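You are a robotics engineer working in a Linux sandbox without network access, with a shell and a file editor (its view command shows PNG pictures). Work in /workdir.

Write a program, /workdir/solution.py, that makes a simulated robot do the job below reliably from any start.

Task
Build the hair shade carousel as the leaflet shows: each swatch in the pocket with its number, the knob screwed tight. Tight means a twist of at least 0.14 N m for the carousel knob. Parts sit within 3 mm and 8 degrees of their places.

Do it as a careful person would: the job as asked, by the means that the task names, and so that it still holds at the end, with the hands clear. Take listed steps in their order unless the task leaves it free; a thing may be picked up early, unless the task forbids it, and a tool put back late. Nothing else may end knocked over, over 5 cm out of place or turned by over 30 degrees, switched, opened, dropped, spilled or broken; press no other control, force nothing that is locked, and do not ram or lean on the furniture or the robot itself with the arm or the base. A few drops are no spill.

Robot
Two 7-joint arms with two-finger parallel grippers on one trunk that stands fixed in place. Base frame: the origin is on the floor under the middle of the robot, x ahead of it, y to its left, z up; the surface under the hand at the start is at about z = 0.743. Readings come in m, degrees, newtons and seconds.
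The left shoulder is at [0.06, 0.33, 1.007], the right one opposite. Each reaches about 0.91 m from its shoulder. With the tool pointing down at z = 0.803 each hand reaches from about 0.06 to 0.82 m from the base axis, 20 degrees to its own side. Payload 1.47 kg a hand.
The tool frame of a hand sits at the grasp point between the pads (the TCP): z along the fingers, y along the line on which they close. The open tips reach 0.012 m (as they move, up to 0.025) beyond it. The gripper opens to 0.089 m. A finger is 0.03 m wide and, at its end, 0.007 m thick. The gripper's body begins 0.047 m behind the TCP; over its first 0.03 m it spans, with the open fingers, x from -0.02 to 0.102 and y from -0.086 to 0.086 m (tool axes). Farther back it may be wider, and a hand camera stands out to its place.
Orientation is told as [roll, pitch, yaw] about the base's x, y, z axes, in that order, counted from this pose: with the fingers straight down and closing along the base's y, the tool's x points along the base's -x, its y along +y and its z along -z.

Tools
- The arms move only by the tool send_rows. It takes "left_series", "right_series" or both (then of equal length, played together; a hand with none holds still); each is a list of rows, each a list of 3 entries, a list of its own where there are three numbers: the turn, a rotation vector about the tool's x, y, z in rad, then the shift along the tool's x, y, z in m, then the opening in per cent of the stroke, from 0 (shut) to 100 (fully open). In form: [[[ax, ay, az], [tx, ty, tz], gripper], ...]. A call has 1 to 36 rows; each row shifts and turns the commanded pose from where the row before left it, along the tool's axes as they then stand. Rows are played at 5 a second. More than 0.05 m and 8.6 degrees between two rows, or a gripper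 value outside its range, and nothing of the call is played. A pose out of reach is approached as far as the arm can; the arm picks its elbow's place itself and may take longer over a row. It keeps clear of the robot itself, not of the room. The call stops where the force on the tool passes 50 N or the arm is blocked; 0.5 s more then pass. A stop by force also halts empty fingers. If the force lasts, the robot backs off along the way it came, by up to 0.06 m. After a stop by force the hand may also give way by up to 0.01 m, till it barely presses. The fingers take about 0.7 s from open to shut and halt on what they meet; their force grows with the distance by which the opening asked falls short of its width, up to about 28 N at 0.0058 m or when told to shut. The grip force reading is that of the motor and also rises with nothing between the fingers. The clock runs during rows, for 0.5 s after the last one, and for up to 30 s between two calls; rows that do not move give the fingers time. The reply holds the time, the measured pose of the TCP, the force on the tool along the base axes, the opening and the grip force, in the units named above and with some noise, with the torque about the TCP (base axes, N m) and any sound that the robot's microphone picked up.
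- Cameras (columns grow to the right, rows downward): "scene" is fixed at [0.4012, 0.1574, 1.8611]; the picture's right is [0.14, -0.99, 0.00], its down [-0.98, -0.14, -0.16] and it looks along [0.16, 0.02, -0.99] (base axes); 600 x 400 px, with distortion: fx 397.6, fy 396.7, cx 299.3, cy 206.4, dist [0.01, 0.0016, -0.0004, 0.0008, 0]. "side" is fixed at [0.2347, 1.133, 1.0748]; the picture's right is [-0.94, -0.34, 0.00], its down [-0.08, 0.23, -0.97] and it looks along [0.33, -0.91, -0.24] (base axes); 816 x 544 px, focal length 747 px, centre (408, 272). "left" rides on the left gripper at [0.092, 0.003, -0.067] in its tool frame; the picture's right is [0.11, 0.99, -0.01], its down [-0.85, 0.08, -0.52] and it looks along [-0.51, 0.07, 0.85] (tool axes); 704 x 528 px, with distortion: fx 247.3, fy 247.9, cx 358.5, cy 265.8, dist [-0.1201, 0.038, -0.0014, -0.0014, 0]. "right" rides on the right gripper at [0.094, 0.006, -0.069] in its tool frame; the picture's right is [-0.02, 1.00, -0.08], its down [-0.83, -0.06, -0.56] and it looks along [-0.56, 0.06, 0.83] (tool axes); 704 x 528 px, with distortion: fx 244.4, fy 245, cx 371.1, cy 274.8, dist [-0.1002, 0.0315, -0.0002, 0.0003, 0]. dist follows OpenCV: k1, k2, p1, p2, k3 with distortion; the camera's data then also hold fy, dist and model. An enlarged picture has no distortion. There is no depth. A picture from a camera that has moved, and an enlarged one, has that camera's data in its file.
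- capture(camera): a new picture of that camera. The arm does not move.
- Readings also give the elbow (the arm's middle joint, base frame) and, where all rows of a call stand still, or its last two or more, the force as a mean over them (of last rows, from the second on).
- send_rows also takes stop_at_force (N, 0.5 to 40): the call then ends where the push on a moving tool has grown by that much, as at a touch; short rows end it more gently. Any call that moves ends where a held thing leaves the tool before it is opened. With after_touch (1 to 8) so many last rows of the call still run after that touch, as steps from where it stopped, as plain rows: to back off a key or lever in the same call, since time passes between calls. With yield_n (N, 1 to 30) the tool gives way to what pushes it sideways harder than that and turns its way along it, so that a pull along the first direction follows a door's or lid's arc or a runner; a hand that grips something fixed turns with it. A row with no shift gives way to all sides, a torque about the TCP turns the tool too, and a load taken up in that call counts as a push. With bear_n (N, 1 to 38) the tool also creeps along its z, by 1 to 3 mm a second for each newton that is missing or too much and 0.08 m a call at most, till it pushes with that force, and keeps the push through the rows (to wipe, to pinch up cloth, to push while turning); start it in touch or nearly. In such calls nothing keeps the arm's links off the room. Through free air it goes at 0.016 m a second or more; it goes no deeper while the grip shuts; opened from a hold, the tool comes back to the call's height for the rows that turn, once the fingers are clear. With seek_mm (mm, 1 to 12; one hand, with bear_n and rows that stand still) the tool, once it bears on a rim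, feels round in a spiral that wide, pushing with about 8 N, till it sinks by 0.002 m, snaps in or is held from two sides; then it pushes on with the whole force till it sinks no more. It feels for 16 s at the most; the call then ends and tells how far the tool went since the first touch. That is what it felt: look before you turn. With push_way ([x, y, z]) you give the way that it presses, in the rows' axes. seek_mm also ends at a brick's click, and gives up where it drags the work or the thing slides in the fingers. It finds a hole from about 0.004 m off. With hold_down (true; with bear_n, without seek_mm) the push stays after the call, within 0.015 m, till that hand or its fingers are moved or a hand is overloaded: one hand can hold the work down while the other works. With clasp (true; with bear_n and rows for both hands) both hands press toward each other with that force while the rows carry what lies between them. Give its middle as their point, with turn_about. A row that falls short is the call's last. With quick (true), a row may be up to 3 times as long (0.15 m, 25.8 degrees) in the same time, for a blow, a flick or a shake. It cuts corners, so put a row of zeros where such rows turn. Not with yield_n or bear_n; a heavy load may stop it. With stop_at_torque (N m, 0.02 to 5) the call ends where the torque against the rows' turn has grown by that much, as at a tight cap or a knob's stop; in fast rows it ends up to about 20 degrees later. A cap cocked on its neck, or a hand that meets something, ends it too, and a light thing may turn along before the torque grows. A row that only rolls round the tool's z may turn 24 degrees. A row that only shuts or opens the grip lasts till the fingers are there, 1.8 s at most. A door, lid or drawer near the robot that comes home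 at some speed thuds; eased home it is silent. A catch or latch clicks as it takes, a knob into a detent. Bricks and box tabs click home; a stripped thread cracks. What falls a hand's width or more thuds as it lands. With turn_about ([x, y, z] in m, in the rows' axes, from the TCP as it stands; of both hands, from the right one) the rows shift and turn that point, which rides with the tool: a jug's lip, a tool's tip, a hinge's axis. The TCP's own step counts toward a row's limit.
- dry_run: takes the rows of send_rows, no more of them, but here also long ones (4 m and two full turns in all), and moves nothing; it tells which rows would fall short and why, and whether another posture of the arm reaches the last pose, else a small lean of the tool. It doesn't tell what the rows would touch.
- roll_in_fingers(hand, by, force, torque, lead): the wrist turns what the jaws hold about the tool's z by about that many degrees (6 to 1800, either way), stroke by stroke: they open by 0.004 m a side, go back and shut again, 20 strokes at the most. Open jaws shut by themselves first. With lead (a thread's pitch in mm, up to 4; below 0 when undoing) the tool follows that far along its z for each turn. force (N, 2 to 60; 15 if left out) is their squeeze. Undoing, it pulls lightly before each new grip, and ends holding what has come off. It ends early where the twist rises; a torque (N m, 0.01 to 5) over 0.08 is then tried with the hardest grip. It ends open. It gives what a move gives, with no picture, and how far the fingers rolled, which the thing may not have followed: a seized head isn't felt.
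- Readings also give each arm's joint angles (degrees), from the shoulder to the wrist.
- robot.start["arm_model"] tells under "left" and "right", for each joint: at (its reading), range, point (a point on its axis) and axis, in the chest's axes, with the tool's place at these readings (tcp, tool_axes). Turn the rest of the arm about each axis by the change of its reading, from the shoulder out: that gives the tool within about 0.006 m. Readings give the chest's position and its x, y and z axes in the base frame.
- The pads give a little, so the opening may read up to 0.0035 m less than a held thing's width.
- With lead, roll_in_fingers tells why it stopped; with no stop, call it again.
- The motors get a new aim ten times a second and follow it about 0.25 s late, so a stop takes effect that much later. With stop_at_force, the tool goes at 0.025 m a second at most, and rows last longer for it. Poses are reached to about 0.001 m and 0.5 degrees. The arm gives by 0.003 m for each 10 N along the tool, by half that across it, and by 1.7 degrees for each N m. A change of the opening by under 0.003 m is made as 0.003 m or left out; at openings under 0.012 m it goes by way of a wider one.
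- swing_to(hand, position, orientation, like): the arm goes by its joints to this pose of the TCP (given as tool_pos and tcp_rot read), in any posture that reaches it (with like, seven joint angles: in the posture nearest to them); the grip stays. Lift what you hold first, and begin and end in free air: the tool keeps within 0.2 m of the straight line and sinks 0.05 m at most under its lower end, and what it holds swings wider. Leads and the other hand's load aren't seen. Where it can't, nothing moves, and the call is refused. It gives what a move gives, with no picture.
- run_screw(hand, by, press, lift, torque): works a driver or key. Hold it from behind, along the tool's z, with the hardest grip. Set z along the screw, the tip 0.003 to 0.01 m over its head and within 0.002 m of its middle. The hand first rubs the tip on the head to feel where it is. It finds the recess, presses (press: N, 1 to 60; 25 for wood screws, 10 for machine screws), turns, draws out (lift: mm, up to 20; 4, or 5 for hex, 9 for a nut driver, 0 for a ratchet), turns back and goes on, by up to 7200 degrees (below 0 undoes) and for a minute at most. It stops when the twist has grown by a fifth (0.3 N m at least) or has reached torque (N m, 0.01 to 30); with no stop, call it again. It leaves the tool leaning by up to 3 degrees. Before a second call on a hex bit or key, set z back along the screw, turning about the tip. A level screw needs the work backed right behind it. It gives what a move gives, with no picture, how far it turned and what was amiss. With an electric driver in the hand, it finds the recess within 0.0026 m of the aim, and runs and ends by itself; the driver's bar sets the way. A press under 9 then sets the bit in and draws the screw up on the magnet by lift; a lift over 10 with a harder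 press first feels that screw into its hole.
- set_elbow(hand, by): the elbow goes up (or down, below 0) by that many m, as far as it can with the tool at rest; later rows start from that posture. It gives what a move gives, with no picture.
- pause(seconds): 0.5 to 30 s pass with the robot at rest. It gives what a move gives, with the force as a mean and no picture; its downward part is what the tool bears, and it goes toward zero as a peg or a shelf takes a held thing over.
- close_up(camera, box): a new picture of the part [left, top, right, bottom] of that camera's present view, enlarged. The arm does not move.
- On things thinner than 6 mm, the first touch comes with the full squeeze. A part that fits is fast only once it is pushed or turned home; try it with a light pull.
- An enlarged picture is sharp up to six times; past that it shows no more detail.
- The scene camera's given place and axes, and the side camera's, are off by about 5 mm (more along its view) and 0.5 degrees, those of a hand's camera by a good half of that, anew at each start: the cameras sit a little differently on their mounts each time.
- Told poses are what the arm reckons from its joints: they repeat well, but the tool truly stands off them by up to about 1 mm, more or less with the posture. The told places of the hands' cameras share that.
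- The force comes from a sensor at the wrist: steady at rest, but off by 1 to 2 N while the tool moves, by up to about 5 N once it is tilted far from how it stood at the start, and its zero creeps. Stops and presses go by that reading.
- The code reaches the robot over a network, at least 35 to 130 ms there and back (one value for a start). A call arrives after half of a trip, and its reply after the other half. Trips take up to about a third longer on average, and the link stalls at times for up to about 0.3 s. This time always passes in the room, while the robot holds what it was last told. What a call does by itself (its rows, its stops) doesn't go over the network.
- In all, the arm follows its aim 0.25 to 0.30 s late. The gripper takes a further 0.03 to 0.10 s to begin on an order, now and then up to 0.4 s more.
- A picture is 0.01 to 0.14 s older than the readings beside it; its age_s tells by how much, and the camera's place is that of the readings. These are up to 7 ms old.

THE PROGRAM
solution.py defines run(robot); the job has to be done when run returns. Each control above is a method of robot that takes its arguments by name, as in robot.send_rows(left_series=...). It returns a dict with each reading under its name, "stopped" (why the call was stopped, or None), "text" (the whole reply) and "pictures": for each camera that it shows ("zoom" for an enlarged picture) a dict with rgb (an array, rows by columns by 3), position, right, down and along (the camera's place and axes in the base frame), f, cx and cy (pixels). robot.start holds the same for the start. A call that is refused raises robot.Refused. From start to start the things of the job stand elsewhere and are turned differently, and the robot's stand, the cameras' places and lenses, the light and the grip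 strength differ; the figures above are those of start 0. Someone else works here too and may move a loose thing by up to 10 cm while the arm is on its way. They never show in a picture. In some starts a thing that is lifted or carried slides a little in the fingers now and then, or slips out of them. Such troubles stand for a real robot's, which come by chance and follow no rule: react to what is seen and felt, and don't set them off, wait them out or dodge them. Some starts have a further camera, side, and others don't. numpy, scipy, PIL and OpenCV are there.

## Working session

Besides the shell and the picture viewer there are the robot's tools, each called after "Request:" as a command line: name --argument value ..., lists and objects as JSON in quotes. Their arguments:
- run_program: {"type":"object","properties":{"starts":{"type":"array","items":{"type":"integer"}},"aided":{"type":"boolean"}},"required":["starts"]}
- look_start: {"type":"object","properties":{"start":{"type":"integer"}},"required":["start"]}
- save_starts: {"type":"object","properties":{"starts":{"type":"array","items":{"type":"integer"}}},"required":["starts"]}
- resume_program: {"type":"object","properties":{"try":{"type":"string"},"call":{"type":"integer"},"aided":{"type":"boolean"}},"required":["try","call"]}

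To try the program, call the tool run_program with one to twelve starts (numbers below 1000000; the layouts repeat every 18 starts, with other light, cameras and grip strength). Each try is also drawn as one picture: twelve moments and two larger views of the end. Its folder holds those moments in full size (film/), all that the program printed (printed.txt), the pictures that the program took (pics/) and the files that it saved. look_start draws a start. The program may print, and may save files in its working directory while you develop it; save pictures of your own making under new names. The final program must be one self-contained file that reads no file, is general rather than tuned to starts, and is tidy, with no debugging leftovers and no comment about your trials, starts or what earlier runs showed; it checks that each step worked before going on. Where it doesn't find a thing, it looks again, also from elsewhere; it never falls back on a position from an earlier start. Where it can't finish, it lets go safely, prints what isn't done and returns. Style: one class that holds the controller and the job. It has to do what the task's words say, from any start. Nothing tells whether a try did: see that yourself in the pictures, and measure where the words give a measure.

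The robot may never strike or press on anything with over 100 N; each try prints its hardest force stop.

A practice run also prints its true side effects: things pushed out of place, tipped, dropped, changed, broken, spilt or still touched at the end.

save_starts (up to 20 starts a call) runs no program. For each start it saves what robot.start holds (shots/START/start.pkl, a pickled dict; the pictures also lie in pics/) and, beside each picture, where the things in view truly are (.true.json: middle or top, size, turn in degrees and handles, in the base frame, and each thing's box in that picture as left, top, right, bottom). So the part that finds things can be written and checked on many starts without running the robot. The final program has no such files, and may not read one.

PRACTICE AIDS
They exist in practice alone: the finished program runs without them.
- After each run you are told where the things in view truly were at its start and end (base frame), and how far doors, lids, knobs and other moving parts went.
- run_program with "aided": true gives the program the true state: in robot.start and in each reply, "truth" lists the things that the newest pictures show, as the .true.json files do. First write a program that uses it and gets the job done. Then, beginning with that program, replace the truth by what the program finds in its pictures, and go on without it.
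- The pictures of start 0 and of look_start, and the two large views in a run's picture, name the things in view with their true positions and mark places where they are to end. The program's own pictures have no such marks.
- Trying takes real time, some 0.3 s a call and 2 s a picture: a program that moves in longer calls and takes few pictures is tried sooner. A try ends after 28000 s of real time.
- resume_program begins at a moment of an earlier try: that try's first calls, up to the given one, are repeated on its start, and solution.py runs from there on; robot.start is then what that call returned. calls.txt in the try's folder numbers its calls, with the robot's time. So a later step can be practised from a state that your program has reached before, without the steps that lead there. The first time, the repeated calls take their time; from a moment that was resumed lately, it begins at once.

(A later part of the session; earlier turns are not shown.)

```bash
cd /workdir && ls && wc -l src/* dev/* && cat src/0_head.py | cut -c1-160 | head -120
```

```text
dev
pics
runs
shots
solution.py
src
start0
v
      109 src/0_head.py
      188 src/1_job.py
      210 src/2_handle.py
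      270 src/3_find.py
      145 src/5_motion.py
      259 src/6_measure.py
      221 src/7_shapes.py
       79 dev/base.py
       67 dev/dbg.py
       25 dev/e1.py
       31 dev/e2.py
       28 dev/e3.py
       32 dev/e4.py
       21 dev/e5.py
    16279 dev/glyph.pkl
       31 dev/glyphs.txt
       19 dev/grid.py
    12189 dev/lab_beige.pkl
     2100 dev/lab_black.pkl
     2268 dev/lab_brown.pkl
     3631 dev/lab_cream.pkl
     1633 dev/lab_gold.pkl
     3215 dev/lab_orange.pkl
     1016 dev/lab_purple.pkl
     1570 dev/lab_red.pkl
       33 dev/m1.py
       36 dev/m2.py
       28 dev/m3.py
       23 dev/m4.py
       19 dev/m5.py
     1402 dev/main.py
       95 dev/meas.py
        1 dev/mk.sh
       16 dev/mont.py
       30 dev/off.py
        1 dev/p.sh
       14 dev/rep.py
        8 dev/showlog.py
        9 dev/sv.py
       25 dev/t1.py
       26 dev/t2.py
        7 dev/t3.py
       14 dev/t4.py
       15 dev/x1.py
    47438 total
"""Builds the hair shade carousel: ring, wheel and knob on the post, then the eight swatches.

Poses are 4 x 4 matrices, lengths are in metres and angles in degrees. The parts are described in
model units (about a millimetre; their true length is measured on the wheel), with the origin in
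the middle of the underside and z up. A swatch's labels face along its x and -x.
"""
from itertools import product
from types import SimpleNamespace

import cv2
import numpy as np
from numpy.lib.stride_tricks import sliding_window_view
from numpy.linalg import inv, norm
from scipy import ndimage
from scipy.optimize import linear_sum_assignment
from scipy.spatial.transform import Rotation

HANDS = ("left", "right")
SHOULDER = {"left": np.array([0.06, 0.33, 1.007]), "right": np.array([0.06, -0.33, 1.007])}
PARKED = {"left": (0.28, 0.64, 1.05), "right": (0.28, -0.64, 1.05)}
STROKE = 0.089
MAX_SPIN = 150
WORK_AREA = ((0.22, 0.90), (-0.55, 0.85))
ROUGH_TABLE_HEIGHT = 0.743
TRAY_FLOOR = 0.0045

# The gripper as boxes (low corner, high corner) in its tool frame. A finger's y counts from the
# face of its pad.
FINGER_BOXES = (
    ((-0.016, 0, -0.015), (0.016, 0.007, 0.025)),
    ((-0.008, 0, -0.015), (0.008, 0.0145, 0.017)),
    ((-0.015, 0, -0.034), (0.015, 0.0175, -0.015)),
    ((-0.0095, 0, -0.034), (0.0095, 0.025, -0.024)),
    ((-0.0095, 0, -0.042), (0.0095, 0.036, -0.034)),
    ((-0.0095, 0, -0.060), (0.0095, 0.052, -0.042)),
)
BODY_BOXES = (
    ((-0.026, -0.052, -0.077), (0.026, 0.052, -0.049)),
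    ((-0.045, -0.060, -0.250), (0.045, 0.060, -0.070)),
    ((0.045, -0.030, -0.110), (0.106, 0.030, -0.055)),
)

# The swatches in the order of the leaflet.
SHADES = ("1.0", "3.0", "4.5", "5.6", "6.4", "7.3", "8.1", "10.2")

# Round parts as (radius, height) from the underside to the top.
PROFILES = {
    "foot": ((61.3, 0), (61.3, 11.6), (20, 24)),
    "post": ((5.96, 24), (5.96, 67)),
    "stud": ((4.09, 67), (4.09, 79.4), (2.9, 80.6)),
    "ring": ((17.5, 0), (18.7, 1), (18.7, 9.3), (17.5, 10.3)),
    "disc": ((100, 0), (100, 6.2)),
    "hub": ((17.0, 6.2), (17.0, 32.8), (15.8, 34)),
    "knob": ((9, 0), (15.6, 4), (15.6, 16.5), (14.2, 20), (12, 22.6)),
}
ROUND_PARTS = {"foot": ("foot", "post", "stud"), "ring": ("ring",), "wheel": ("disc", "hub"),
               "knob": ("knob",)}
BRASS = ("ring", "knob")
BORE_RADIUS = 6.25
POST_TOP = 80.6
SEAT_HEIGHT = {"ring": 24, "wheel": 34, "knob": 69}
DISC_TOP = 6.2
POCKET_RADIUS = 59.52
POCKET_BOX = ((-7.1, -11.97, 0), (7.1, 11.97, 13.6))
SWATCH_BOXES = (
    ((-2.7, -8.0, 0), (2.7, 8.0, 14.7)),
    ((-4.7, -11.35, 14.7), (4.7, 11.35, 35.55)),
    ((-3.5, -10.5, 35.55), (3.5, 10.5, 50)),
    ((-4.2, -12.8, 50), (4.2, 12.8, 70)),
    ((-3.0, -9.0, 70), (3.0, 9.0, 82)),
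)
LABEL_CENTRE = (4.95, 0, 25)
LABEL_HALF_SIZE = (10.0, 7.04)

# The printed numbers: (size, baseline) where they differ from the usual, and the outline of each
# character in tenths of a model unit, ink on the right-hand side.
TYPESETTING = {"4.5": (1, -4.17), "10.2": (0.718, -3.02)}
USUAL_TYPESETTING = (1, -4.33)
GLYPHS = {
    ".": "10,4 9,6 9,20 12,21 26,20 27,19 26,4",
    "0": "33,1 27,2 20,5 15,10 10,16 7,26 6,34 5,56 8,73 11,80 14,85 23,91 29,92 38,93 45,92 "
         "51,89 56,85 59,80 64,66 65,55 66,41 62,23 59,15 56,10 47,3 39,1 | 34,14 41,16 44,19 "
         "47,26 48,40 48,59 46,71 42,78 36,80 31,79 26,76 23,66 22,55 22,34 24,23 28,17",
    "1": "9,3 8,5 8,13 9,15 27,16 30,18 30,73 29,75 27,75 9,65 8,67 9,76 30,91 46,91 47,89 47,19 "
         "48,17 50,16 66,15 67,14 67,4 65,3",
    "2": "5,4 3,6 3,13 7,22 15,32 40,55 44,62 46,68 45,73 43,76 40,79 35,80 27,79 20,69 7,70 "
         "5,71 5,73 7,80 14,87 19,91 26,93 39,94 50,91 57,85 61,79 63,70 62,60 54,48 28,24 26,19 "
         "29,16 63,16 65,13 64,5 63,3",
    "3": "29,2 20,4 11,9 6,15 3,24 6,26 19,27 26,17 33,14 40,15 46,18 48,26 48,32 46,36 40,40 "
         "27,42 25,44 25,52 26,54 38,55 44,60 46,66 46,73 41,79 33,80 26,77 20,69 7,70 5,70 5,72 "
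         "9,82 17,89 29,93 41,93 49,91 54,88 59,84 62,78 64,68 62,61 58,55 50,50 49,49 50,47 "
         "58,44 63,38 66,31 66,22 62,12 54,5 43,2",
    "4": "44,3 42,5 42,18 41,21 4,22 2,23 2,34 38,90 41,91 56,91 58,90 58,37 61,34 68,34 70,33 "
         "70,24 69,22 61,22 59,20 58,5 57,4 | 18,35 39,34 42,36 42,69 41,71 39,70 18,38 17,36",
    "5": "18,4 13,8 9,12 5,20 5,24 20,26 21,25 24,19 27,16 33,14 38,14 43,17 47,21 49,28 49,34 "
         "46,44 42,47 38,48 30,48 21,42 8,42 7,42 9,90 12,91 61,91 62,89 62,81 61,79 28,79 26,78 "
         "25,76 24,59 26,57 35,61 46,61 54,58 60,53 65,45 67,36 67,27 64,17 57,9 47,3 41,2 30,2",
    "6": "31,1 24,3 18,7 12,12 9,18 5,34 5,59 9,74 12,80 18,87 24,90 30,92 43,93 49,91 55,88 "
         "61,81 63,73 61,72 49,70 41,79 38,80 32,79 28,76 25,71 23,65 22,54 24,53 31,58 39,60 "
         "47,59 56,55 61,50 65,41 66,34 66,24 62,13 54,6 44,2 | 35,14 41,15 45,18 48,24 49,30 "
         "48,36 46,42 42,45 37,46 32,46 28,44 24,38 23,34 23,28 26,20 31,16",
    "7": "19,3 18,5 19,14 25,37 32,51 48,77 46,79 7,78 5,81 6,90 8,92 64,91 65,89 65,79 49,51 "
         "42,34 38,20 36,4 33,3",
    "8": "27,2 18,4 12,8 8,12 5,19 4,29 6,36 10,43 19,49 18,51 11,56 8,61 6,68 6,74 10,83 17,89 "
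         "27,92 42,92 49,91 56,87 61,83 64,76 64,67 63,61 60,56 52,49 60,43 64,38 66,31 66,21 "
         "62,12 55,6 44,2 | 34,54 39,55 43,57 46,60 47,65 47,72 45,77 42,80 36,82 31,82 28,80 "
         "24,76 23,70 24,63 26,59 29,56 | 33,12 39,13 44,15 47,18 48,23 49,31 47,38 43,42 38,43 "
         "32,43 27,41 23,37 22,31 22,24 23,19 27,15",
}
```

```bash
cd /workdir && cat src/1_job.py
```

```text
TIGHT_TWIST = 0.14
AIMED_TWIST = 0.23
THREAD_PITCH = 0.00125
ATTEMPTS = 6

# How far off a guess may be in a fit: three shifts and three turns.
STANDING = (0.004, 0.004, 0.004, 0.2, 0.2, 8)
LOOSE = (0.005, 0.005, 0.005, 8, 8, 8)


class CarouselBuilder:
    """Controls the robot and does the job."""

    def __init__(self, robot):
        self.robot = robot
        self.state = dict(robot.start)
        self.aim = {hand: self.tool(hand) for hand in HANDS}
        self.opening = dict.fromkeys(HANDS, STROKE)
        self.at_work = set(HANDS)
        self.load = None                    # the held part: hand, name and pose in the tool frame
        self.unit = 0.001                   # the length of a model unit
        self.table = ROUGH_TABLE_HEIGHT
        self.mount = {}                     # the measured error of each hand camera's mount
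        self.where = {}                     # the measured pose of each part at rest
        self.last_seen = {}                 # where a part went missing
        self.bumps = []                     # points at which the fingers met something unknown
        self.pocket_of = {}                 # the wheel's pocket for each shade
        self.twist = 0.0                    # the twist that the knob has been felt to bear
        self.templates = self.number_templates()
        self.lens = {camera: self.view_of(camera, robot.start["pictures"][camera])
                     for camera in ("scene", *HANDS)}
        for hand in HANDS:
            self.lens[hand].pose = inv(self.tool(hand)) @ self.lens[hand].pose

    # ------------------------------------------------------------------ the job

    def build(self):
        """Follows the leaflet step by step and tells what is left undone."""
        steps = [(self.size_up_parts,), (self.set_out_foot,), (self.install, "ring"),
                 (self.install, "wheel"), (self.install, "knob"), (self.tighten_knob,),
                 (self.calibrate_other_hand,)]
        if all(self.persist(*step) for step in steps):
            for _ in range(3):
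                for shade in SHADES:
                    self.persist(self.install, shade)
                self.persist(self.inspect)
                if all(map(self.is_seated, SHADES)):
                    break
        self.persist(self.clear_hands)
        undone = [f"{self.title(name)} is not in its place" for name in (*SEAT_HEIGHT, *SHADES)
                  if not self.is_seated(name)]
        if self.twist < TIGHT_TWIST:
            undone.append("the knob is not tight")
        print("Not done: " + "; ".join(undone) if undone else
              f"The carousel is built; the knob bore a twist of {self.twist:.2f} N m.")

    def persist(self, step, *arguments):
        """Tries a step, with empty hands, until it works; tells whether it did."""
        for _ in range(ATTEMPTS):
            try:
                self.let_go()
                step(*arguments)
                return True
            except (RuntimeError, self.robot.Refused) as trouble:
                print(f"Setback: {trouble}")
        return False

    def size_up_parts(self):
        """Measures the wheel, which gives the size of all parts, and reads its numbers."""
        self.locate("wheel")
        self.table = self.where["wheel"][2, 3] - TRAY_FLOOR

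    def set_out_foot(self):
        """Stands the foot on bare table where both hands reach all round it."""
        self.locate("foot")
        site = self.bare_spot((0.41, 0.12), 0.14)
        if norm(self.where["foot"][:2, 3] - site[:2]) > 0.03:
            hand = self.pick_up("foot", self.turned_every_way(self.frame(site)))
            self.stand_on_table(site, lift=0.022)
            self.measure("foot", hand)
        self.table = self.where["foot"][2, 3]

    def install(self, name):
        """Fetches a part, puts it in its place and checks that it sits there."""
        self.locate(name)
        if self.is_seated(name):
            return
        hand = self.pick_up(name, self.seats(name))
        self.insert()
        self.set_opening(hand, 0.07)
        self.sight_carousel(hand)
        if name != "wheel":
            self.look_again(name, hand)
        if not self.is_seated(name):
            raise RuntimeError(f"{self.title(name)} has not gone home")

    def tighten_knob(self):
        """Runs the knob down stroke by stroke, then turns it on until it bears the twist."""
        hand = self.nearer_hand(self.where["foot"][:3, 3])
        for _ in range(14):
            grip = self.take_knob(hand, 115)
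            stroke = [grip @ self.frame((0, 0, THREAD_PITCH * turn / 360), (0, 0, turn))
                      for turn in range(10, 241, 10)]
            stopped = self.play(hand, stroke, stop_at_torque=0.1, bear_n=4)
            self.aim[hand] = self.tool(hand)
            self.set_opening(hand, self.open_width("knob"))
            if stopped:
                break
            sunk = min(THREAD_PITCH * 240 / 360, self.height_over_seat("knob"))
            self.where["knob"] = self.raised(self.where["knob"], -sunk)
        self.take_knob(hand, 45)
        twist = self.twist_home(hand)
        self.set_opening(hand, self.open_width("knob"))
        self.measure("knob", hand)
        self.measure_carousel(hand)
        if self.height_over_seat("knob") > 0.0025:
            raise RuntimeError("the knob has not run down its thread")
        self.twist = max(self.twist, twist)
        if self.twist < 1.25 * TIGHT_TWIST:
            raise RuntimeError(f"the knob bore only {twist:.2f} N m")

    def take_knob(self, hand, spin):
        """Grips the knob on the post with the wrist wound to the given spin."""
        place = self.apply(self.where["foot"], (0, 0, POST_TOP * self.unit))
        place[2] = self.where["knob"][2, 3] + 0.005 + self.tip_length(self.grip_width("knob"))
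        grip = self.tool_pose(place, self.outward(hand, place) + spin)
        if norm(self.aim[hand][:3, 3] - place) > 0.01:
            self.travel(hand, self.raised(grip, 0.03))
            self.set_opening(hand, self.open_width("knob"))
            if self.lower(hand, grip, 6, 0.004) > 0.003:
                self.measure_carousel(hand)
                raise RuntimeError("the fingers do not get round the knob")
        self.go(hand, grip)
        self.close_on("knob", hand)
        return self.aim[hand]

    def twist_home(self, hand):
        """Turns the gripped knob in small steps; returns the greatest twist felt at rest."""
        twists = [0.0]
        while len(twists) < 40 and twists[-1] < AIMED_TWIST:
            self.play(hand, [self.aim[hand] @ self.frame(turn=(0, 0, 3))] * 3)
            twists.append(self.state[f"{hand}_moment"][2] - self.idle_twist)
        return max(twists)

    def calibrate_other_hand(self):
        for hand in set(HANDS) - self.mount.keys():
            self.calibrate(hand)

    def inspect(self):
        """Looks the finished carousel over, swatch by swatch."""
        hand = self.working_hand()
        self.measure_carousel(hand)
        unseen = [shade for shade in SHADES if self.is_seated(shade)]
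        centre = self.apply(self.where["wheel"], (0, 0, 30 * self.unit))
        stands = [(0.2, spin, -20) for spin in (0, 45, 90, 135, -45, -90, -135)]
        for view in self.views(hand, centre, 0.07, stands):
            unseen = [shade for shade in unseen if not self.confirm(shade, view)]
            if not unseen:
                return
        for shade in unseen:
            self.forget(shade)

    def clear_hands(self):
        for hand in sorted(self.at_work):
            self.park(hand)

    def seats(self, name):
        """The poses in which a part is in its place."""
        if name in SHADES:
            seat = self.where["wheel"] @ self.pocket_frame(self.pocket_of[name], self.unit)
            return [seat, seat @ self.frame(turn=(0, 0, 180))]
        return self.turned_every_way(self.raised(self.where["foot"], SEAT_HEIGHT[name] * self.unit))

    def is_seated(self, name):
        """Whether a part was last seen in its place; the knob need only stand on its thread."""
        if not {name, "wheel" if name in SHADES else "foot"} <= self.where.keys():
            return False
        miss = inv(self.seats(name)[0]) @ self.where[name]
        return (norm(miss[:2, 3]) < 0.0025 and miss[2, 2] > np.cos(np.radians(7))
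                and -0.003 < miss[2, 3] < (10 * self.unit if name == "knob" else 0.002))

    def height_over_seat(self, name):
        return self.where[name][2, 3] - self.seats(name)[0][2, 3]

    @staticmethod
    def title(name):
        return f"swatch {name}" if name in SHADES else f"the {name}"
```

```bash
cd /workdir && cat src/2_handle.py
```

```text
    # ------------------------------------------------------------------ handling parts

    def pick_up(self, name, goals):
        """Grips a part so that it can be brought to one of the goals; returns the hand."""
        for _ in range(4):
            hand, grip, opening = self.plan_grip(name, goals)
            planned = self.where[name]
            top = self.box_points(self.part_boxes(name, planned))[:, 2].max()
            hover = self.raised(grip, max(top + 0.032 - grip[2, 3], 0.04))
            self.set_opening(hand, 0.07 if name in ROUND_PARTS else opening)
            self.travel(hand, hover)
            self.look_again(name, hand)
            if norm(self.middle(name, self.where[name]) - self.middle(name, planned)) < 0.005:
                break
        grip = self.carried_along(name, planned, self.where[name]) @ grip
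        self.set_opening(hand, opening)
        self.go(hand, self.raised(grip, hover[2, 3] - grip[2, 3] - 0.003))
        if self.lower(hand, grip, 5, 0.004) > 0.003:
            self.note_bump(hand)
            self.go(hand, hover)
            raise RuntimeError(f"the fingers met something on the way to {self.title(name)}")
        self.close_on(name, hand)
        self.load = SimpleNamespace(hand=hand, name=name, opening=opening,
                                    grip=inv(self.tool(hand)) @ self.where.pop(name))
        return hand

    def close_on(self, name, hand):
        opening = self.opening[hand]
        self.idle_twist = self.state[f"{hand}_moment"][2]
        self.set_opening(hand, 0)
        self.play(hand, [self.aim[hand]] * 2)
        if abs(self.state[f"{hand}_width"] - self.grip_width(name)) > 0.005:
            self.set_opening(hand, opening)
            raise RuntimeError(f"the fingers did not get {self.title(name)}")

    def note_bump(self, hand):
        """Remembers an obstacle under the finger that the moment at the wrist points to."""
        tool, width = self.tool(hand), self.state[f"{hand}_width"]
        side = -np.sign(tool[:3, 0] @ self.state[f"{hand}_moment"])
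        self.bumps += [self.apply(tool, (x, side * (width / 2 + 0.005), self.tip_length(width)))
                       for x in (-0.008, 0, 0.008)]

    def insert(self):
        """Sets the held part on the post or in its pocket, by sight and then by feel."""
        hand, name = self.load.hand, self.load.name
        depth = (POCKET_BOX[1][2] if name in SHADES else POST_TOP - SEAT_HEIGHT[name]) * self.unit
        entered = depth - 0.003
        home = {"ring": 0.003, "wheel": 0.003, "knob": entered}.get(name, depth / 2)
        self.travel(hand, self.raised(self.tool_for(self.seats(name)), depth + 0.025))
        for attempt in range(3):
            self.sight_load()
            if name != "wheel":
                self.sight_carousel(hand)
            goal = self.tool_for(self.seats(name))
            self.go(hand, self.raised(goal, depth + 0.006), 0.005)
            self.lower(hand, self.raised(goal, -0.001), 4, 0.002)
            for _ in range(attempt if name in SHADES else 3):
                if self.tool(hand)[2, 3] - goal[2, 3] > home:
                    self.feel_for_hole(hand)
            short = self.tool(hand)[2, 3] - goal[2, 3]
            if short < (home if attempt < 2 else entered):
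                seat = goal @ self.load.grip
                return self.release(self.raised(seat, short) if name == "knob" else seat)
            self.go(hand, self.raised(self.aim[hand], depth + 0.015 - short), 0.005)
        raise RuntimeError(f"{self.title(name)} does not find its way in")

    def feel_for_hole(self, hand):
        down = -self.aim[hand][2, :3]
        self.play(hand, [self.aim[hand]] * 3, bear_n=5, seek_mm=3, push_way=down.tolist())
        self.aim[hand] = self.tool(hand)
        self.check_load()

    def stand_on_table(self, site, lift=None):
        """Stands the held part upright on the table; with a lift, it is carried that low."""
        hand = self.load.hand
        goals = self.turned_every_way(self.frame(site))
        if lift:
            self.go(hand, self.raised(self.aim[hand], lift), 0.006)
            self.go(hand, self.raised(self.tool_for(goals), lift))
        else:
            self.travel(hand, self.raised(self.tool_for(goals), 0.03))
        self.sight_load()
        goal = self.tool_for(goals)
        self.go(hand, self.raised(goal, 0.012), 0.005)
        self.lower(hand, self.raised(goal, -0.008), 4, 0.001)
        self.release(self.tool(hand) @ self.load.grip)

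    def release(self, pose):
        """Lets go of the held part, which should then be at the pose, and draws the hand up."""
        load, self.load = self.load, None
        self.set_opening(load.hand, load.opening)
        self.where[load.name] = pose
        rise = self.free_height() - self.lowest_point(load.hand, self.aim[load.hand])
        self.go(load.hand, self.raised(self.aim[load.hand], rise), 0.008)

    def let_go(self):
        """Sets down on bare table whatever is still held after a setback."""
        if self.load:
            hand, name = self.load.hand, self.load.name
            held = self.aim[hand] @ self.load.grip
            over = self.frame(self.lay_by() - self.middle(name, held)) @ self.aim[hand]
            down = self.raised(over, self.table - self.lowest_point(hand, over))
            self.travel(hand, self.raised(down, 0.05))
            self.lower(hand, self.raised(down, -0.05), 4, 0.002)
            self.release(self.tool(hand) @ self.load.grip)
            self.forget(name)

    def lay_by(self):
        """A bare place on the table, near the carousel, for putting a part down."""
        return self.bare_spot((0.36, -0.1), 0.1)

    # ------------------------------------------------------------------ choosing a grip

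    def grip_width(self, name):
        return {"foot": 11.9, "ring": 37.4, "wheel": 34, "knob": 31}.get(name, 24.2) * self.unit

    def open_width(self, name):
        return self.grip_width(name) + (0.012 if name in ROUND_PARTS else 0.008)

    def grips(self, name, hand):
        """Ways to hold a part where it is: (pose of the tool, how awkward it is)."""
        pose = self.where[name]
        if name in SHADES:
            contact = self.frame((0, 0, 62 * self.unit))
            for heading, lean, aside, depth in product(
                    (0, 180), (-10, 0, 10, 17, 24), (-0.007, 0, 0.007), (0.003, 0.010, 0.016)):
                tool = contact @ self.tool_pose((0, 0, 0), heading, lean)
                yield (pose @ tool @ self.frame((aside, 0, -depth)),
                       abs(lean) / 20 + 40 * abs(aside) + 50 * depth)
            return
        height = {"foot": 33, "ring": 1.8, "wheel": 12, "knob": 4}[name] * self.unit
        contact = self.apply(pose, (0, 0, height))
        tilt = self.turn_between(np.array([0, 0, 1]), pose[:3, 2])
        for spin, lean in product(range(-105, 106, 15), (0, 8, 16, 24)):
            dip = 0.016 * np.sin(np.radians(lean))
            tool = self.tool_pose((0, 0, dip), self.outward(hand, contact) + spin, lean)
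            back = (dip * 0.6, 0, -self.tip_length(self.grip_width(name)))
            yield self.frame(contact, tilt) @ tool @ self.frame(back), lean / 10

    def plan_grip(self, name, goals):
        """The hand, grip and opening with most room, where the part is and at one of the goals."""
        pose, opening = self.where[name], self.open_width(name)
        here, there = (self.obstacles(name, place[:3, 3]) for place in (pose, goals[0]))
        plans = []
        for hand in HANDS:
            for grip, awkward in self.grips(name, hand):
                cost = awkward + self.trouble_at(hand, grip, opening, here)
                if np.isfinite(cost):
                    cost += min(self.trouble_at(hand, goal @ inv(pose) @ grip, opening, there)
                                for goal in goals)
                    cost += 3 * norm(pose[:3, 3] - SHOULDER[hand]) + 5 * (hand not in self.mount)
                    plans.append((cost, hand, grip))
        cost, hand, grip = min(plans, key=lambda plan: plan[0], default=(np.inf, None, None))
        if not np.isfinite(cost):
            raise RuntimeError(f"no hand gets at {self.title(name)}")
        return hand, grip, opening

    def tool_for(self, goals):
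        """The handiest pose of the tool that brings the held part to one of the goals."""
        load = self.load
        points = self.obstacles(load.name, goals[0][:3, 3])
        tools = [goal @ inv(load.grip) for goal in goals]
        arrived = norm(goals[0][:2, 3] - (self.aim[load.hand] @ load.grip)[:2, 3]) < 0.04
        costs = [self.trouble_at(load.hand, tool, load.opening, points)
                 + arrived * norm(self.turn_of(inv(tool) @ self.aim[load.hand])) for tool in tools]
        if min(costs) > 90:
            raise RuntimeError(f"{self.title(load.name)} is not held so that it can be set down")
        return tools[np.argmin(costs)]

    def obstacles(self, name, place):
        """Points on whatever stands near a place, but for the part and what it is fitted to."""
        skipped = {name} if name in SHADES else {name, "foot"}
        boxes = [box for other, pose in self.where.items() if other not in skipped
                 for box in self.part_boxes(other, pose)]
        points = np.vstack([self.box_points(boxes, 0.007), *self.bumps])
        return points[(norm(points - place, axis=1) < 0.25) & (points[:, 2] > place[2] + 0.001)]

    def trouble_at(self, hand, tool, opening, points):
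        """A cost for the tool's pose: low with room all round, infinite if it cannot be taken."""
        if not (self.in_reach(hand, tool) and self.in_reach(hand, self.raised(tool, 0.11))):
            return np.inf
        local = self.apply(inv(tool), points)
        local[:, 1] = abs(local[:, 1])
        finger = local - (0, opening / 2, self.tip_length(opening) - 0.025)
        room = 0.008
        for near, boxes in ((finger, FINGER_BOXES), (local, BODY_BOXES)):
            low, high = np.moveaxis(boxes, 1, 0)
            near = near[((near > low.min(0) - room) & (near < high.max(0) + room)).all(1), None]
            gaps = norm(np.maximum(np.maximum(low - near, near - high), 0), axis=2)
            room = gaps.min(initial=room)
        if room < 0.0005:
            return np.inf
        return 0.005 / room + (self.attitude(hand, tool)[0] / 110) ** 2

    def carried_along(self, name, before, after):
        """The motion between two poses of a part, leaving out a round part's spin."""
        if name in SHADES:
            return after @ inv(before)
        return (self.frame(after[:3, 3], self.turn_between(before[:3, 2], after[:3, 2]))
                @ self.frame(-before[:3, 3]))

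    def turned_every_way(self, pose, step=30):
        return [pose @ self.frame(turn=(0, 0, turn)) for turn in range(0, 360, step)]

    def nearer_hand(self, point):
        return min(HANDS, key=lambda hand: norm(point - SHOULDER[hand]))

    def working_hand(self):
        return max(self.at_work, default="right")
```

```bash
cd /workdir && cat src/3_find.py
```

```text
    # ------------------------------------------------------------------ finding parts

    def locate(self, name):
        """Searches for a part whose place is not known, from the likeliest spot on."""
        if name in self.where:
            return
        for point in self.likely_spots(name):
            hand = self.nearer_hand(point)
            if name in SHADES:
                self.survey_swatches(hand, point)
            else:
                self.survey_round_part(name, hand, point)
            if name in self.where:
                return
        raise RuntimeError(f"{self.title(name)} is nowhere to be seen")

    def likely_spots(self, name):
        """Where it went missing, what the scene camera suggests, and then the whole table."""
        rest = self.frame((0, 0, self.table + TRAY_FLOOR / 2))
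        height = self.middle(name, rest)[2]
        if name in self.last_seen:
            yield np.r_[self.last_seen.pop(name)[:2], height]
        self.clear_hands()
        self.overview()
        grid = self.level_grid(*WORK_AREA, height, 0.0025)
        if name in SHADES:
            scores = cv2.GaussianBlur(self.clutter(grid, unknown_only=True), (0, 0), 25)
        else:
            centre = grid.mean((0, 1)) * (1, 1, 0)
            slopes = self.gradients(self.scene, 0.8)
            scores = np.max([self.match_outline(name, self.frame(centre, (0, 0, turn)) @ rest,
                                                self.scene, slopes, grid * (1, 1, 0) - centre, True)
                             for turn in range(0, 45 if name == "wheel" else 1, 9)], 0)
            scores[self.footprints(grid, -0.003)] = 0
        for index in self.peaks(scores, 15, 4):
            yield grid[index]
        for x, y in product((0.62, 0.4, 0.78), np.arange(-0.4, 0.75, 0.22)):
            yield np.array([x, y, height])

    def overview(self):
        """Takes the scene camera's picture of the whole table."""
        self.scene = self.picture("scene", (0.58, 0.18, self.table), 0.46)

    def clutter(self, grid, unknown_only=False):
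        """1 where the scene camera's last picture shows an edge on the table, else 0."""
        pixels = self.project(self.scene, grid)
        shown = np.log(self.sample(self.scene.image, pixels) + 12)
        slope = norm(np.gradient(shown, axis=(0, 1)), axis=0).max(2)
        busy = (slope > 0.05) & self.in_picture(self.scene, pixels)
        if unknown_only:
            busy &= ~self.footprints(grid, 0.03) & (abs(grid[..., 0] - 0.55) < 0.25)
        return busy.astype(np.float32)

    def footprints(self, grid, margin, names=None):
        """Which points of a grid lie under the known parts."""
        covered = np.zeros(grid.shape[:2], bool)
        for name in self.where.keys() & (names or self.where.keys()):
            reach = {"foot": 62, "wheel": 100}.get(name, 18) * self.unit + margin
            covered |= norm(grid[..., :2] - self.where[name][:2, 3], axis=2) < reach
        return covered

    def bare_spot(self, wish, room):
        """A place near the wished one with that much bare table round it, or the next best."""
        grid = self.level_grid((0.15, 0.75), (-0.45, 0.55), self.table, 0.0025)
        taken = (self.clutter(grid) > 0) | self.footprints(grid, 0)
        if not self.is_seated("ring"):
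            taken &= ~self.footprints(grid, 0.03, {"foot"})
        free = ndimage.distance_transform_edt(~taken) * 0.0025
        merit = 3 * np.minimum(free, room) - norm(grid[..., :2] - wish, axis=2)
        merit[(grid[..., 0] < 0.33) | (norm(grid[..., :2] - wish, axis=2) > 0.1)] = -np.inf
        return grid[np.unravel_index(merit.argmax(), merit.shape)]

    def views(self, hand, point, radius, stands):
        """Pictures of a point from those stands (distance, spin, lean) that the hand can take."""
        lens = self.lens[hand].pose
        ray = lens[:3, :3] @ (0, -0.33, 0.944)
        for distance, spin, lean in stands:
            tool = (self.tool_pose(point, self.outward(hand, point) + spin, lean)
                    @ self.frame(-lens[:3, 3] - distance * ray))
            tool = self.raised(tool, max(0, self.free_height() - self.lowest_point(hand, tool)))
            if self.in_reach(hand, tool):
                self.travel(hand, tool)
                self.set_opening(hand, STROKE)
                yield self.picture(hand, point, radius)

    def survey_round_part(self, name, hand, point):
        stands = [(0.3, 0, 10), (0.25, 0, 30), (0.3, 0, 45), (0.3, 0, -10)]
        radius = 0.17 if name == "wheel" else 0.13
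        for view in self.views(hand, point, radius, stands):
            guess = self.frame(point - self.middle(name, np.eye(4)))
            pose, likeness = self.scan(name, guess, view, 0.12)
            if likeness > (0.3 if name == "wheel" else 0.5):
                self.where[name] = pose
                try:
                    if not self.mount:
                        self.calibrate(hand)
                    else:
                        self.measure(name, hand)
                except RuntimeError:
                    self.last_seen.pop(name, None)
            return

    def survey_swatches(self, hand, point):
        """Reads the labels round a point from several sides until all swatches are known."""
        stands = [(0.3, 135, -22), (0.28, 100, -22), (0.3, 0, 50), (0.3, -135, -22),
                  (0.22, 0, -15), (0.25, 0, 15)]
        for view in self.views(hand, point, 0.13, stands):
            self.spot_swatches(view, point, 0.22)
            if self.where.keys() >= set(SHADES):
                return

    def spot_swatches(self, view, point, radius):
        """Notes the poses of the missing swatches whose labels the picture shows."""
        floor = self.table + TRAY_FLOOR
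        standing = self.turned_every_way(np.eye(4), 12)
        lying = [pose @ self.frame(turn=(0, -90, 0)) for pose in standing]
        for height, attitudes, slack in ((25, standing, STANDING), (10, lying, LOOSE)):
            centre = np.r_[point[:2], floor + height * self.unit]
            for shade, guess in self.spot_labels(view, centre, radius, attitudes).items():
                if shade not in self.where:
                    self.confirm(shade, view, guess, slack)

    def scan(self, name, guess, view, span):
        """The place within a span of the guess where a round part's outline suits best."""
        spacing = max(0.001, span / (70 if name in BRASS else 40))
        shifts = self.level_grid((-span, span), (-span, span), 0, spacing)
        slopes = self.gradients(view, 0.6 * spacing / self.pixel_size(view, guess[:3, 3]))
        poses = [guess @ self.frame(turn=(0, 0, turn))
                 for turn in (range(-20, 21, 5) if name == "wheel" else [0])]
        scores = np.array([self.match_outline(name, pose, view, slopes, shifts, span > 0.05)
                           for pose in poses])
        best = np.unravel_index(scores.argmax(), scores.shape)
        return self.frame(shifts[best[1:]]) @ poses[best[0]], scores[best]

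    def confirm(self, name, view, guess=None, slack=LOOSE):
        """Measures a part close to where it is expected; tells whether it is there."""
        guess = self.where[name] if guess is None else guess
        pose, agreement = self.fit(name, guess, [view], slack, 0.0015)
        found = agreement > 0.5 and (name not in SHADES or self.reads_as(name, pose, view))
        if found:
            self.where[name] = pose
        return found

    def track(self, name, guess, view, slack, span=0.012, anchor=None):
        """The pose of a part that lies within a span of the guess, or None."""
        if name in SHADES:
            guess = self.centre_label(name, guess, view, span)
        else:
            guess = self.scan(name, guess, view, span)[0]
        reach = 0.001 if name in SHADES else 0.003
        pose, agreement = self.fit(name, guess, [view], slack, reach, anchor)
        found = agreement > 0.5 and (name not in SHADES or self.reads_as(name, pose, view))
        return pose if found else None

    def centre_label(self, shade, guess, view, span):
        """Shifts a swatch's guessed pose across the line of sight to where its number shows."""
        eye = self.eye(view)
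        side = self.frame(turn=(0, 0, 0 if self.apply(inv(guess), eye[:3, 3])[0] > 0 else 180))
        label = guess @ side @ self.print_frame(np.array(LABEL_CENTRE) * self.unit)
        play = int(2 * span / (0.7 * self.unit))
        shifts = self.read_print(view, view.image.min(2), [label], 1, play)[1]
        expected, seen = (self.apply(label, shift) - eye[:3, 3]
                          for shift in ((0, 0, 0), shifts[0, SHADES.index(shade)]))
        return self.frame(seen * norm(expected) / norm(seen) - expected) @ guess

    def view_radius(self, name):
        return {"foot": 0.09, "wheel": 0.125, "ring": 0.06, "knob": 0.07}.get(name, 0.035)

    def look_again(self, name, hand):
        """Measures a part anew from where the hand is."""
        guess = self.where[name]
        view = self.picture(hand, self.middle(name, guess), self.view_radius(name))
        slack = LOOSE if name in SHADES else (0.004, 0.004, 0.0005, 0.1, 0.1, 8)
        self.update(name, self.track(name, guess, view, slack))

    def measure(self, name, hand):
        """Measures a round part from two sides."""
        point = self.middle(name, self.where[name])
        stands = [(0.22, 0, 10), (0.22, 0, -20), (0.22, 0, 40), (0.22, 0, 25), (0.22, 0, 55)]
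        views = [view for _, view in zip(range(2), self.views(hand, point, self.view_radius(name),
                                                              stands))]
        pose, agreement = self.where[name], 0
        if views:
            pose = self.scan(name, pose, views[0], 0.012)[0]
            pose, agreement = self.fit(name, pose, views, (0.004, 0.004, 0.006, 0.05, 0.05, 8),
                                       0.005)
        self.update(name, pose if agreement > 0.55 else None)

    def update(self, name, pose):
        if pose is None:
            self.forget(name)
            raise RuntimeError(f"{self.title(name)} is not where it was expected")
        self.where[name] = pose

    def forget(self, name):
        self.last_seen[name] = self.middle(name, self.where.pop(name))

    def calibrate(self, hand):
        """Measures how a hand's camera sits on its mount, from pictures all round the wheel."""
        first = not self.pocket_of
        stands = [(0.3, -70, 15), (0.19, -30, 25), (0.24, 0, -12), (0.34, 0, 40), (0.19, 35, 20),
                  (0.24, 75, 5), (0.24, 125, -15)]
        views = list(self.views(hand, self.middle("wheel", self.where["wheel"]), 0.13, stands))
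        pose, agreement = self.where["wheel"], 0
        if len(views) >= 3:
            pose = self.scan("wheel", pose, views[0], 0.016)[0]
            slack = (0.01, 0.01, 0.01, 0.5, 0.5, 5, 0.04 if first else 0.003,
                     0.003, 0.003, 0.004, 0.4, 0.4, 0.4)
            for reach in (0.012, 0.004):
                pose, agreement = self.fit("wheel", pose, views, slack, reach)
        if agreement < 0.55:
            self.mount.pop(hand, None)
            if first:
                self.unit = 0.001
                del self.where["wheel"]
            raise RuntimeError(f"the {hand} camera does not make out the wheel")
        if first:
            likeness = np.max([self.read_wheel(pose, view) for view in views], 0)
            self.pocket_of = {SHADES[shade]: pocket for pocket, shade
                              in zip(*linear_sum_assignment(likeness, maximize=True))}
        self.note_wheel(pose, views)

    def note_wheel(self, pose, views):
        """Notes the wheel's pose, turned as its numbers show, and that of all that it carries."""
        likeness = sum(self.read_wheel(pose, view) for view in views)
        turn = max(range(8), key=lambda turn: sum(
            likeness[(self.pocket_of[shade] + turn) % 8, index] ** 3
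            for index, shade in enumerate(SHADES)))
        pose = pose @ self.frame(turn=(0, 0, 45 * turn))
        motion = pose @ inv(self.where["wheel"])
        for shade in filter(self.is_seated, SHADES):
            self.where[shade] = motion @ self.where[shade]
        if self.is_seated("wheel"):
            for name in ("foot", *filter(self.is_seated, BRASS)):
                self.where[name][:2, 3] = pose[:2, 3]
        self.where["wheel"] = pose

    def measure_carousel(self, hand):
        """Measures the mounted wheel from above."""
        centre = self.middle("wheel", self.where["wheel"])
        for view in self.views(hand, centre, 0.17, [(0.27, 0, 5), (0.27, 60, 5), (0.3, 0, 30)]):
            pose = self.track("wheel", self.where["wheel"], view, LOOSE, 0.11)
            if pose is not None:
                return self.note_wheel(pose, [view])
        raise RuntimeError("the carousel is not where it was")

    def sight_carousel(self, hand):
        """Measures what the held part is to go on, with the hand where it is."""
        name = "wheel" if self.is_seated("wheel") else "foot"
        view = self.picture(hand, self.middle(name, self.where[name]), self.view_radius(name))
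        pose = self.track(name, self.where[name], view, LOOSE if name == "wheel" else STANDING)
        if pose is None:
            raise RuntimeError("the carousel is not where it was")
        if name == "wheel":
            self.note_wheel(pose, [view])
        else:
            self.where[name] = self.frame(pose[:3, 3])

    def sight_load(self):
        """Measures how the held part sits in the fingers."""
        load = self.load
        tool = self.tool(load.hand)
        guess = tool @ load.grip
        view = self.picture(load.hand, self.middle(load.name, guess), self.view_radius(load.name))
        slack = LOOSE if load.name in SHADES else (0.005, 0.003, 0.005, 0.2, 1.5, 8)
        pose = self.track(load.name, guess, view, slack, 0.008, tool)
        if pose is None:
            raise RuntimeError(f"{self.title(load.name)} has shifted in the fingers")
        load.grip = inv(tool) @ pose
```

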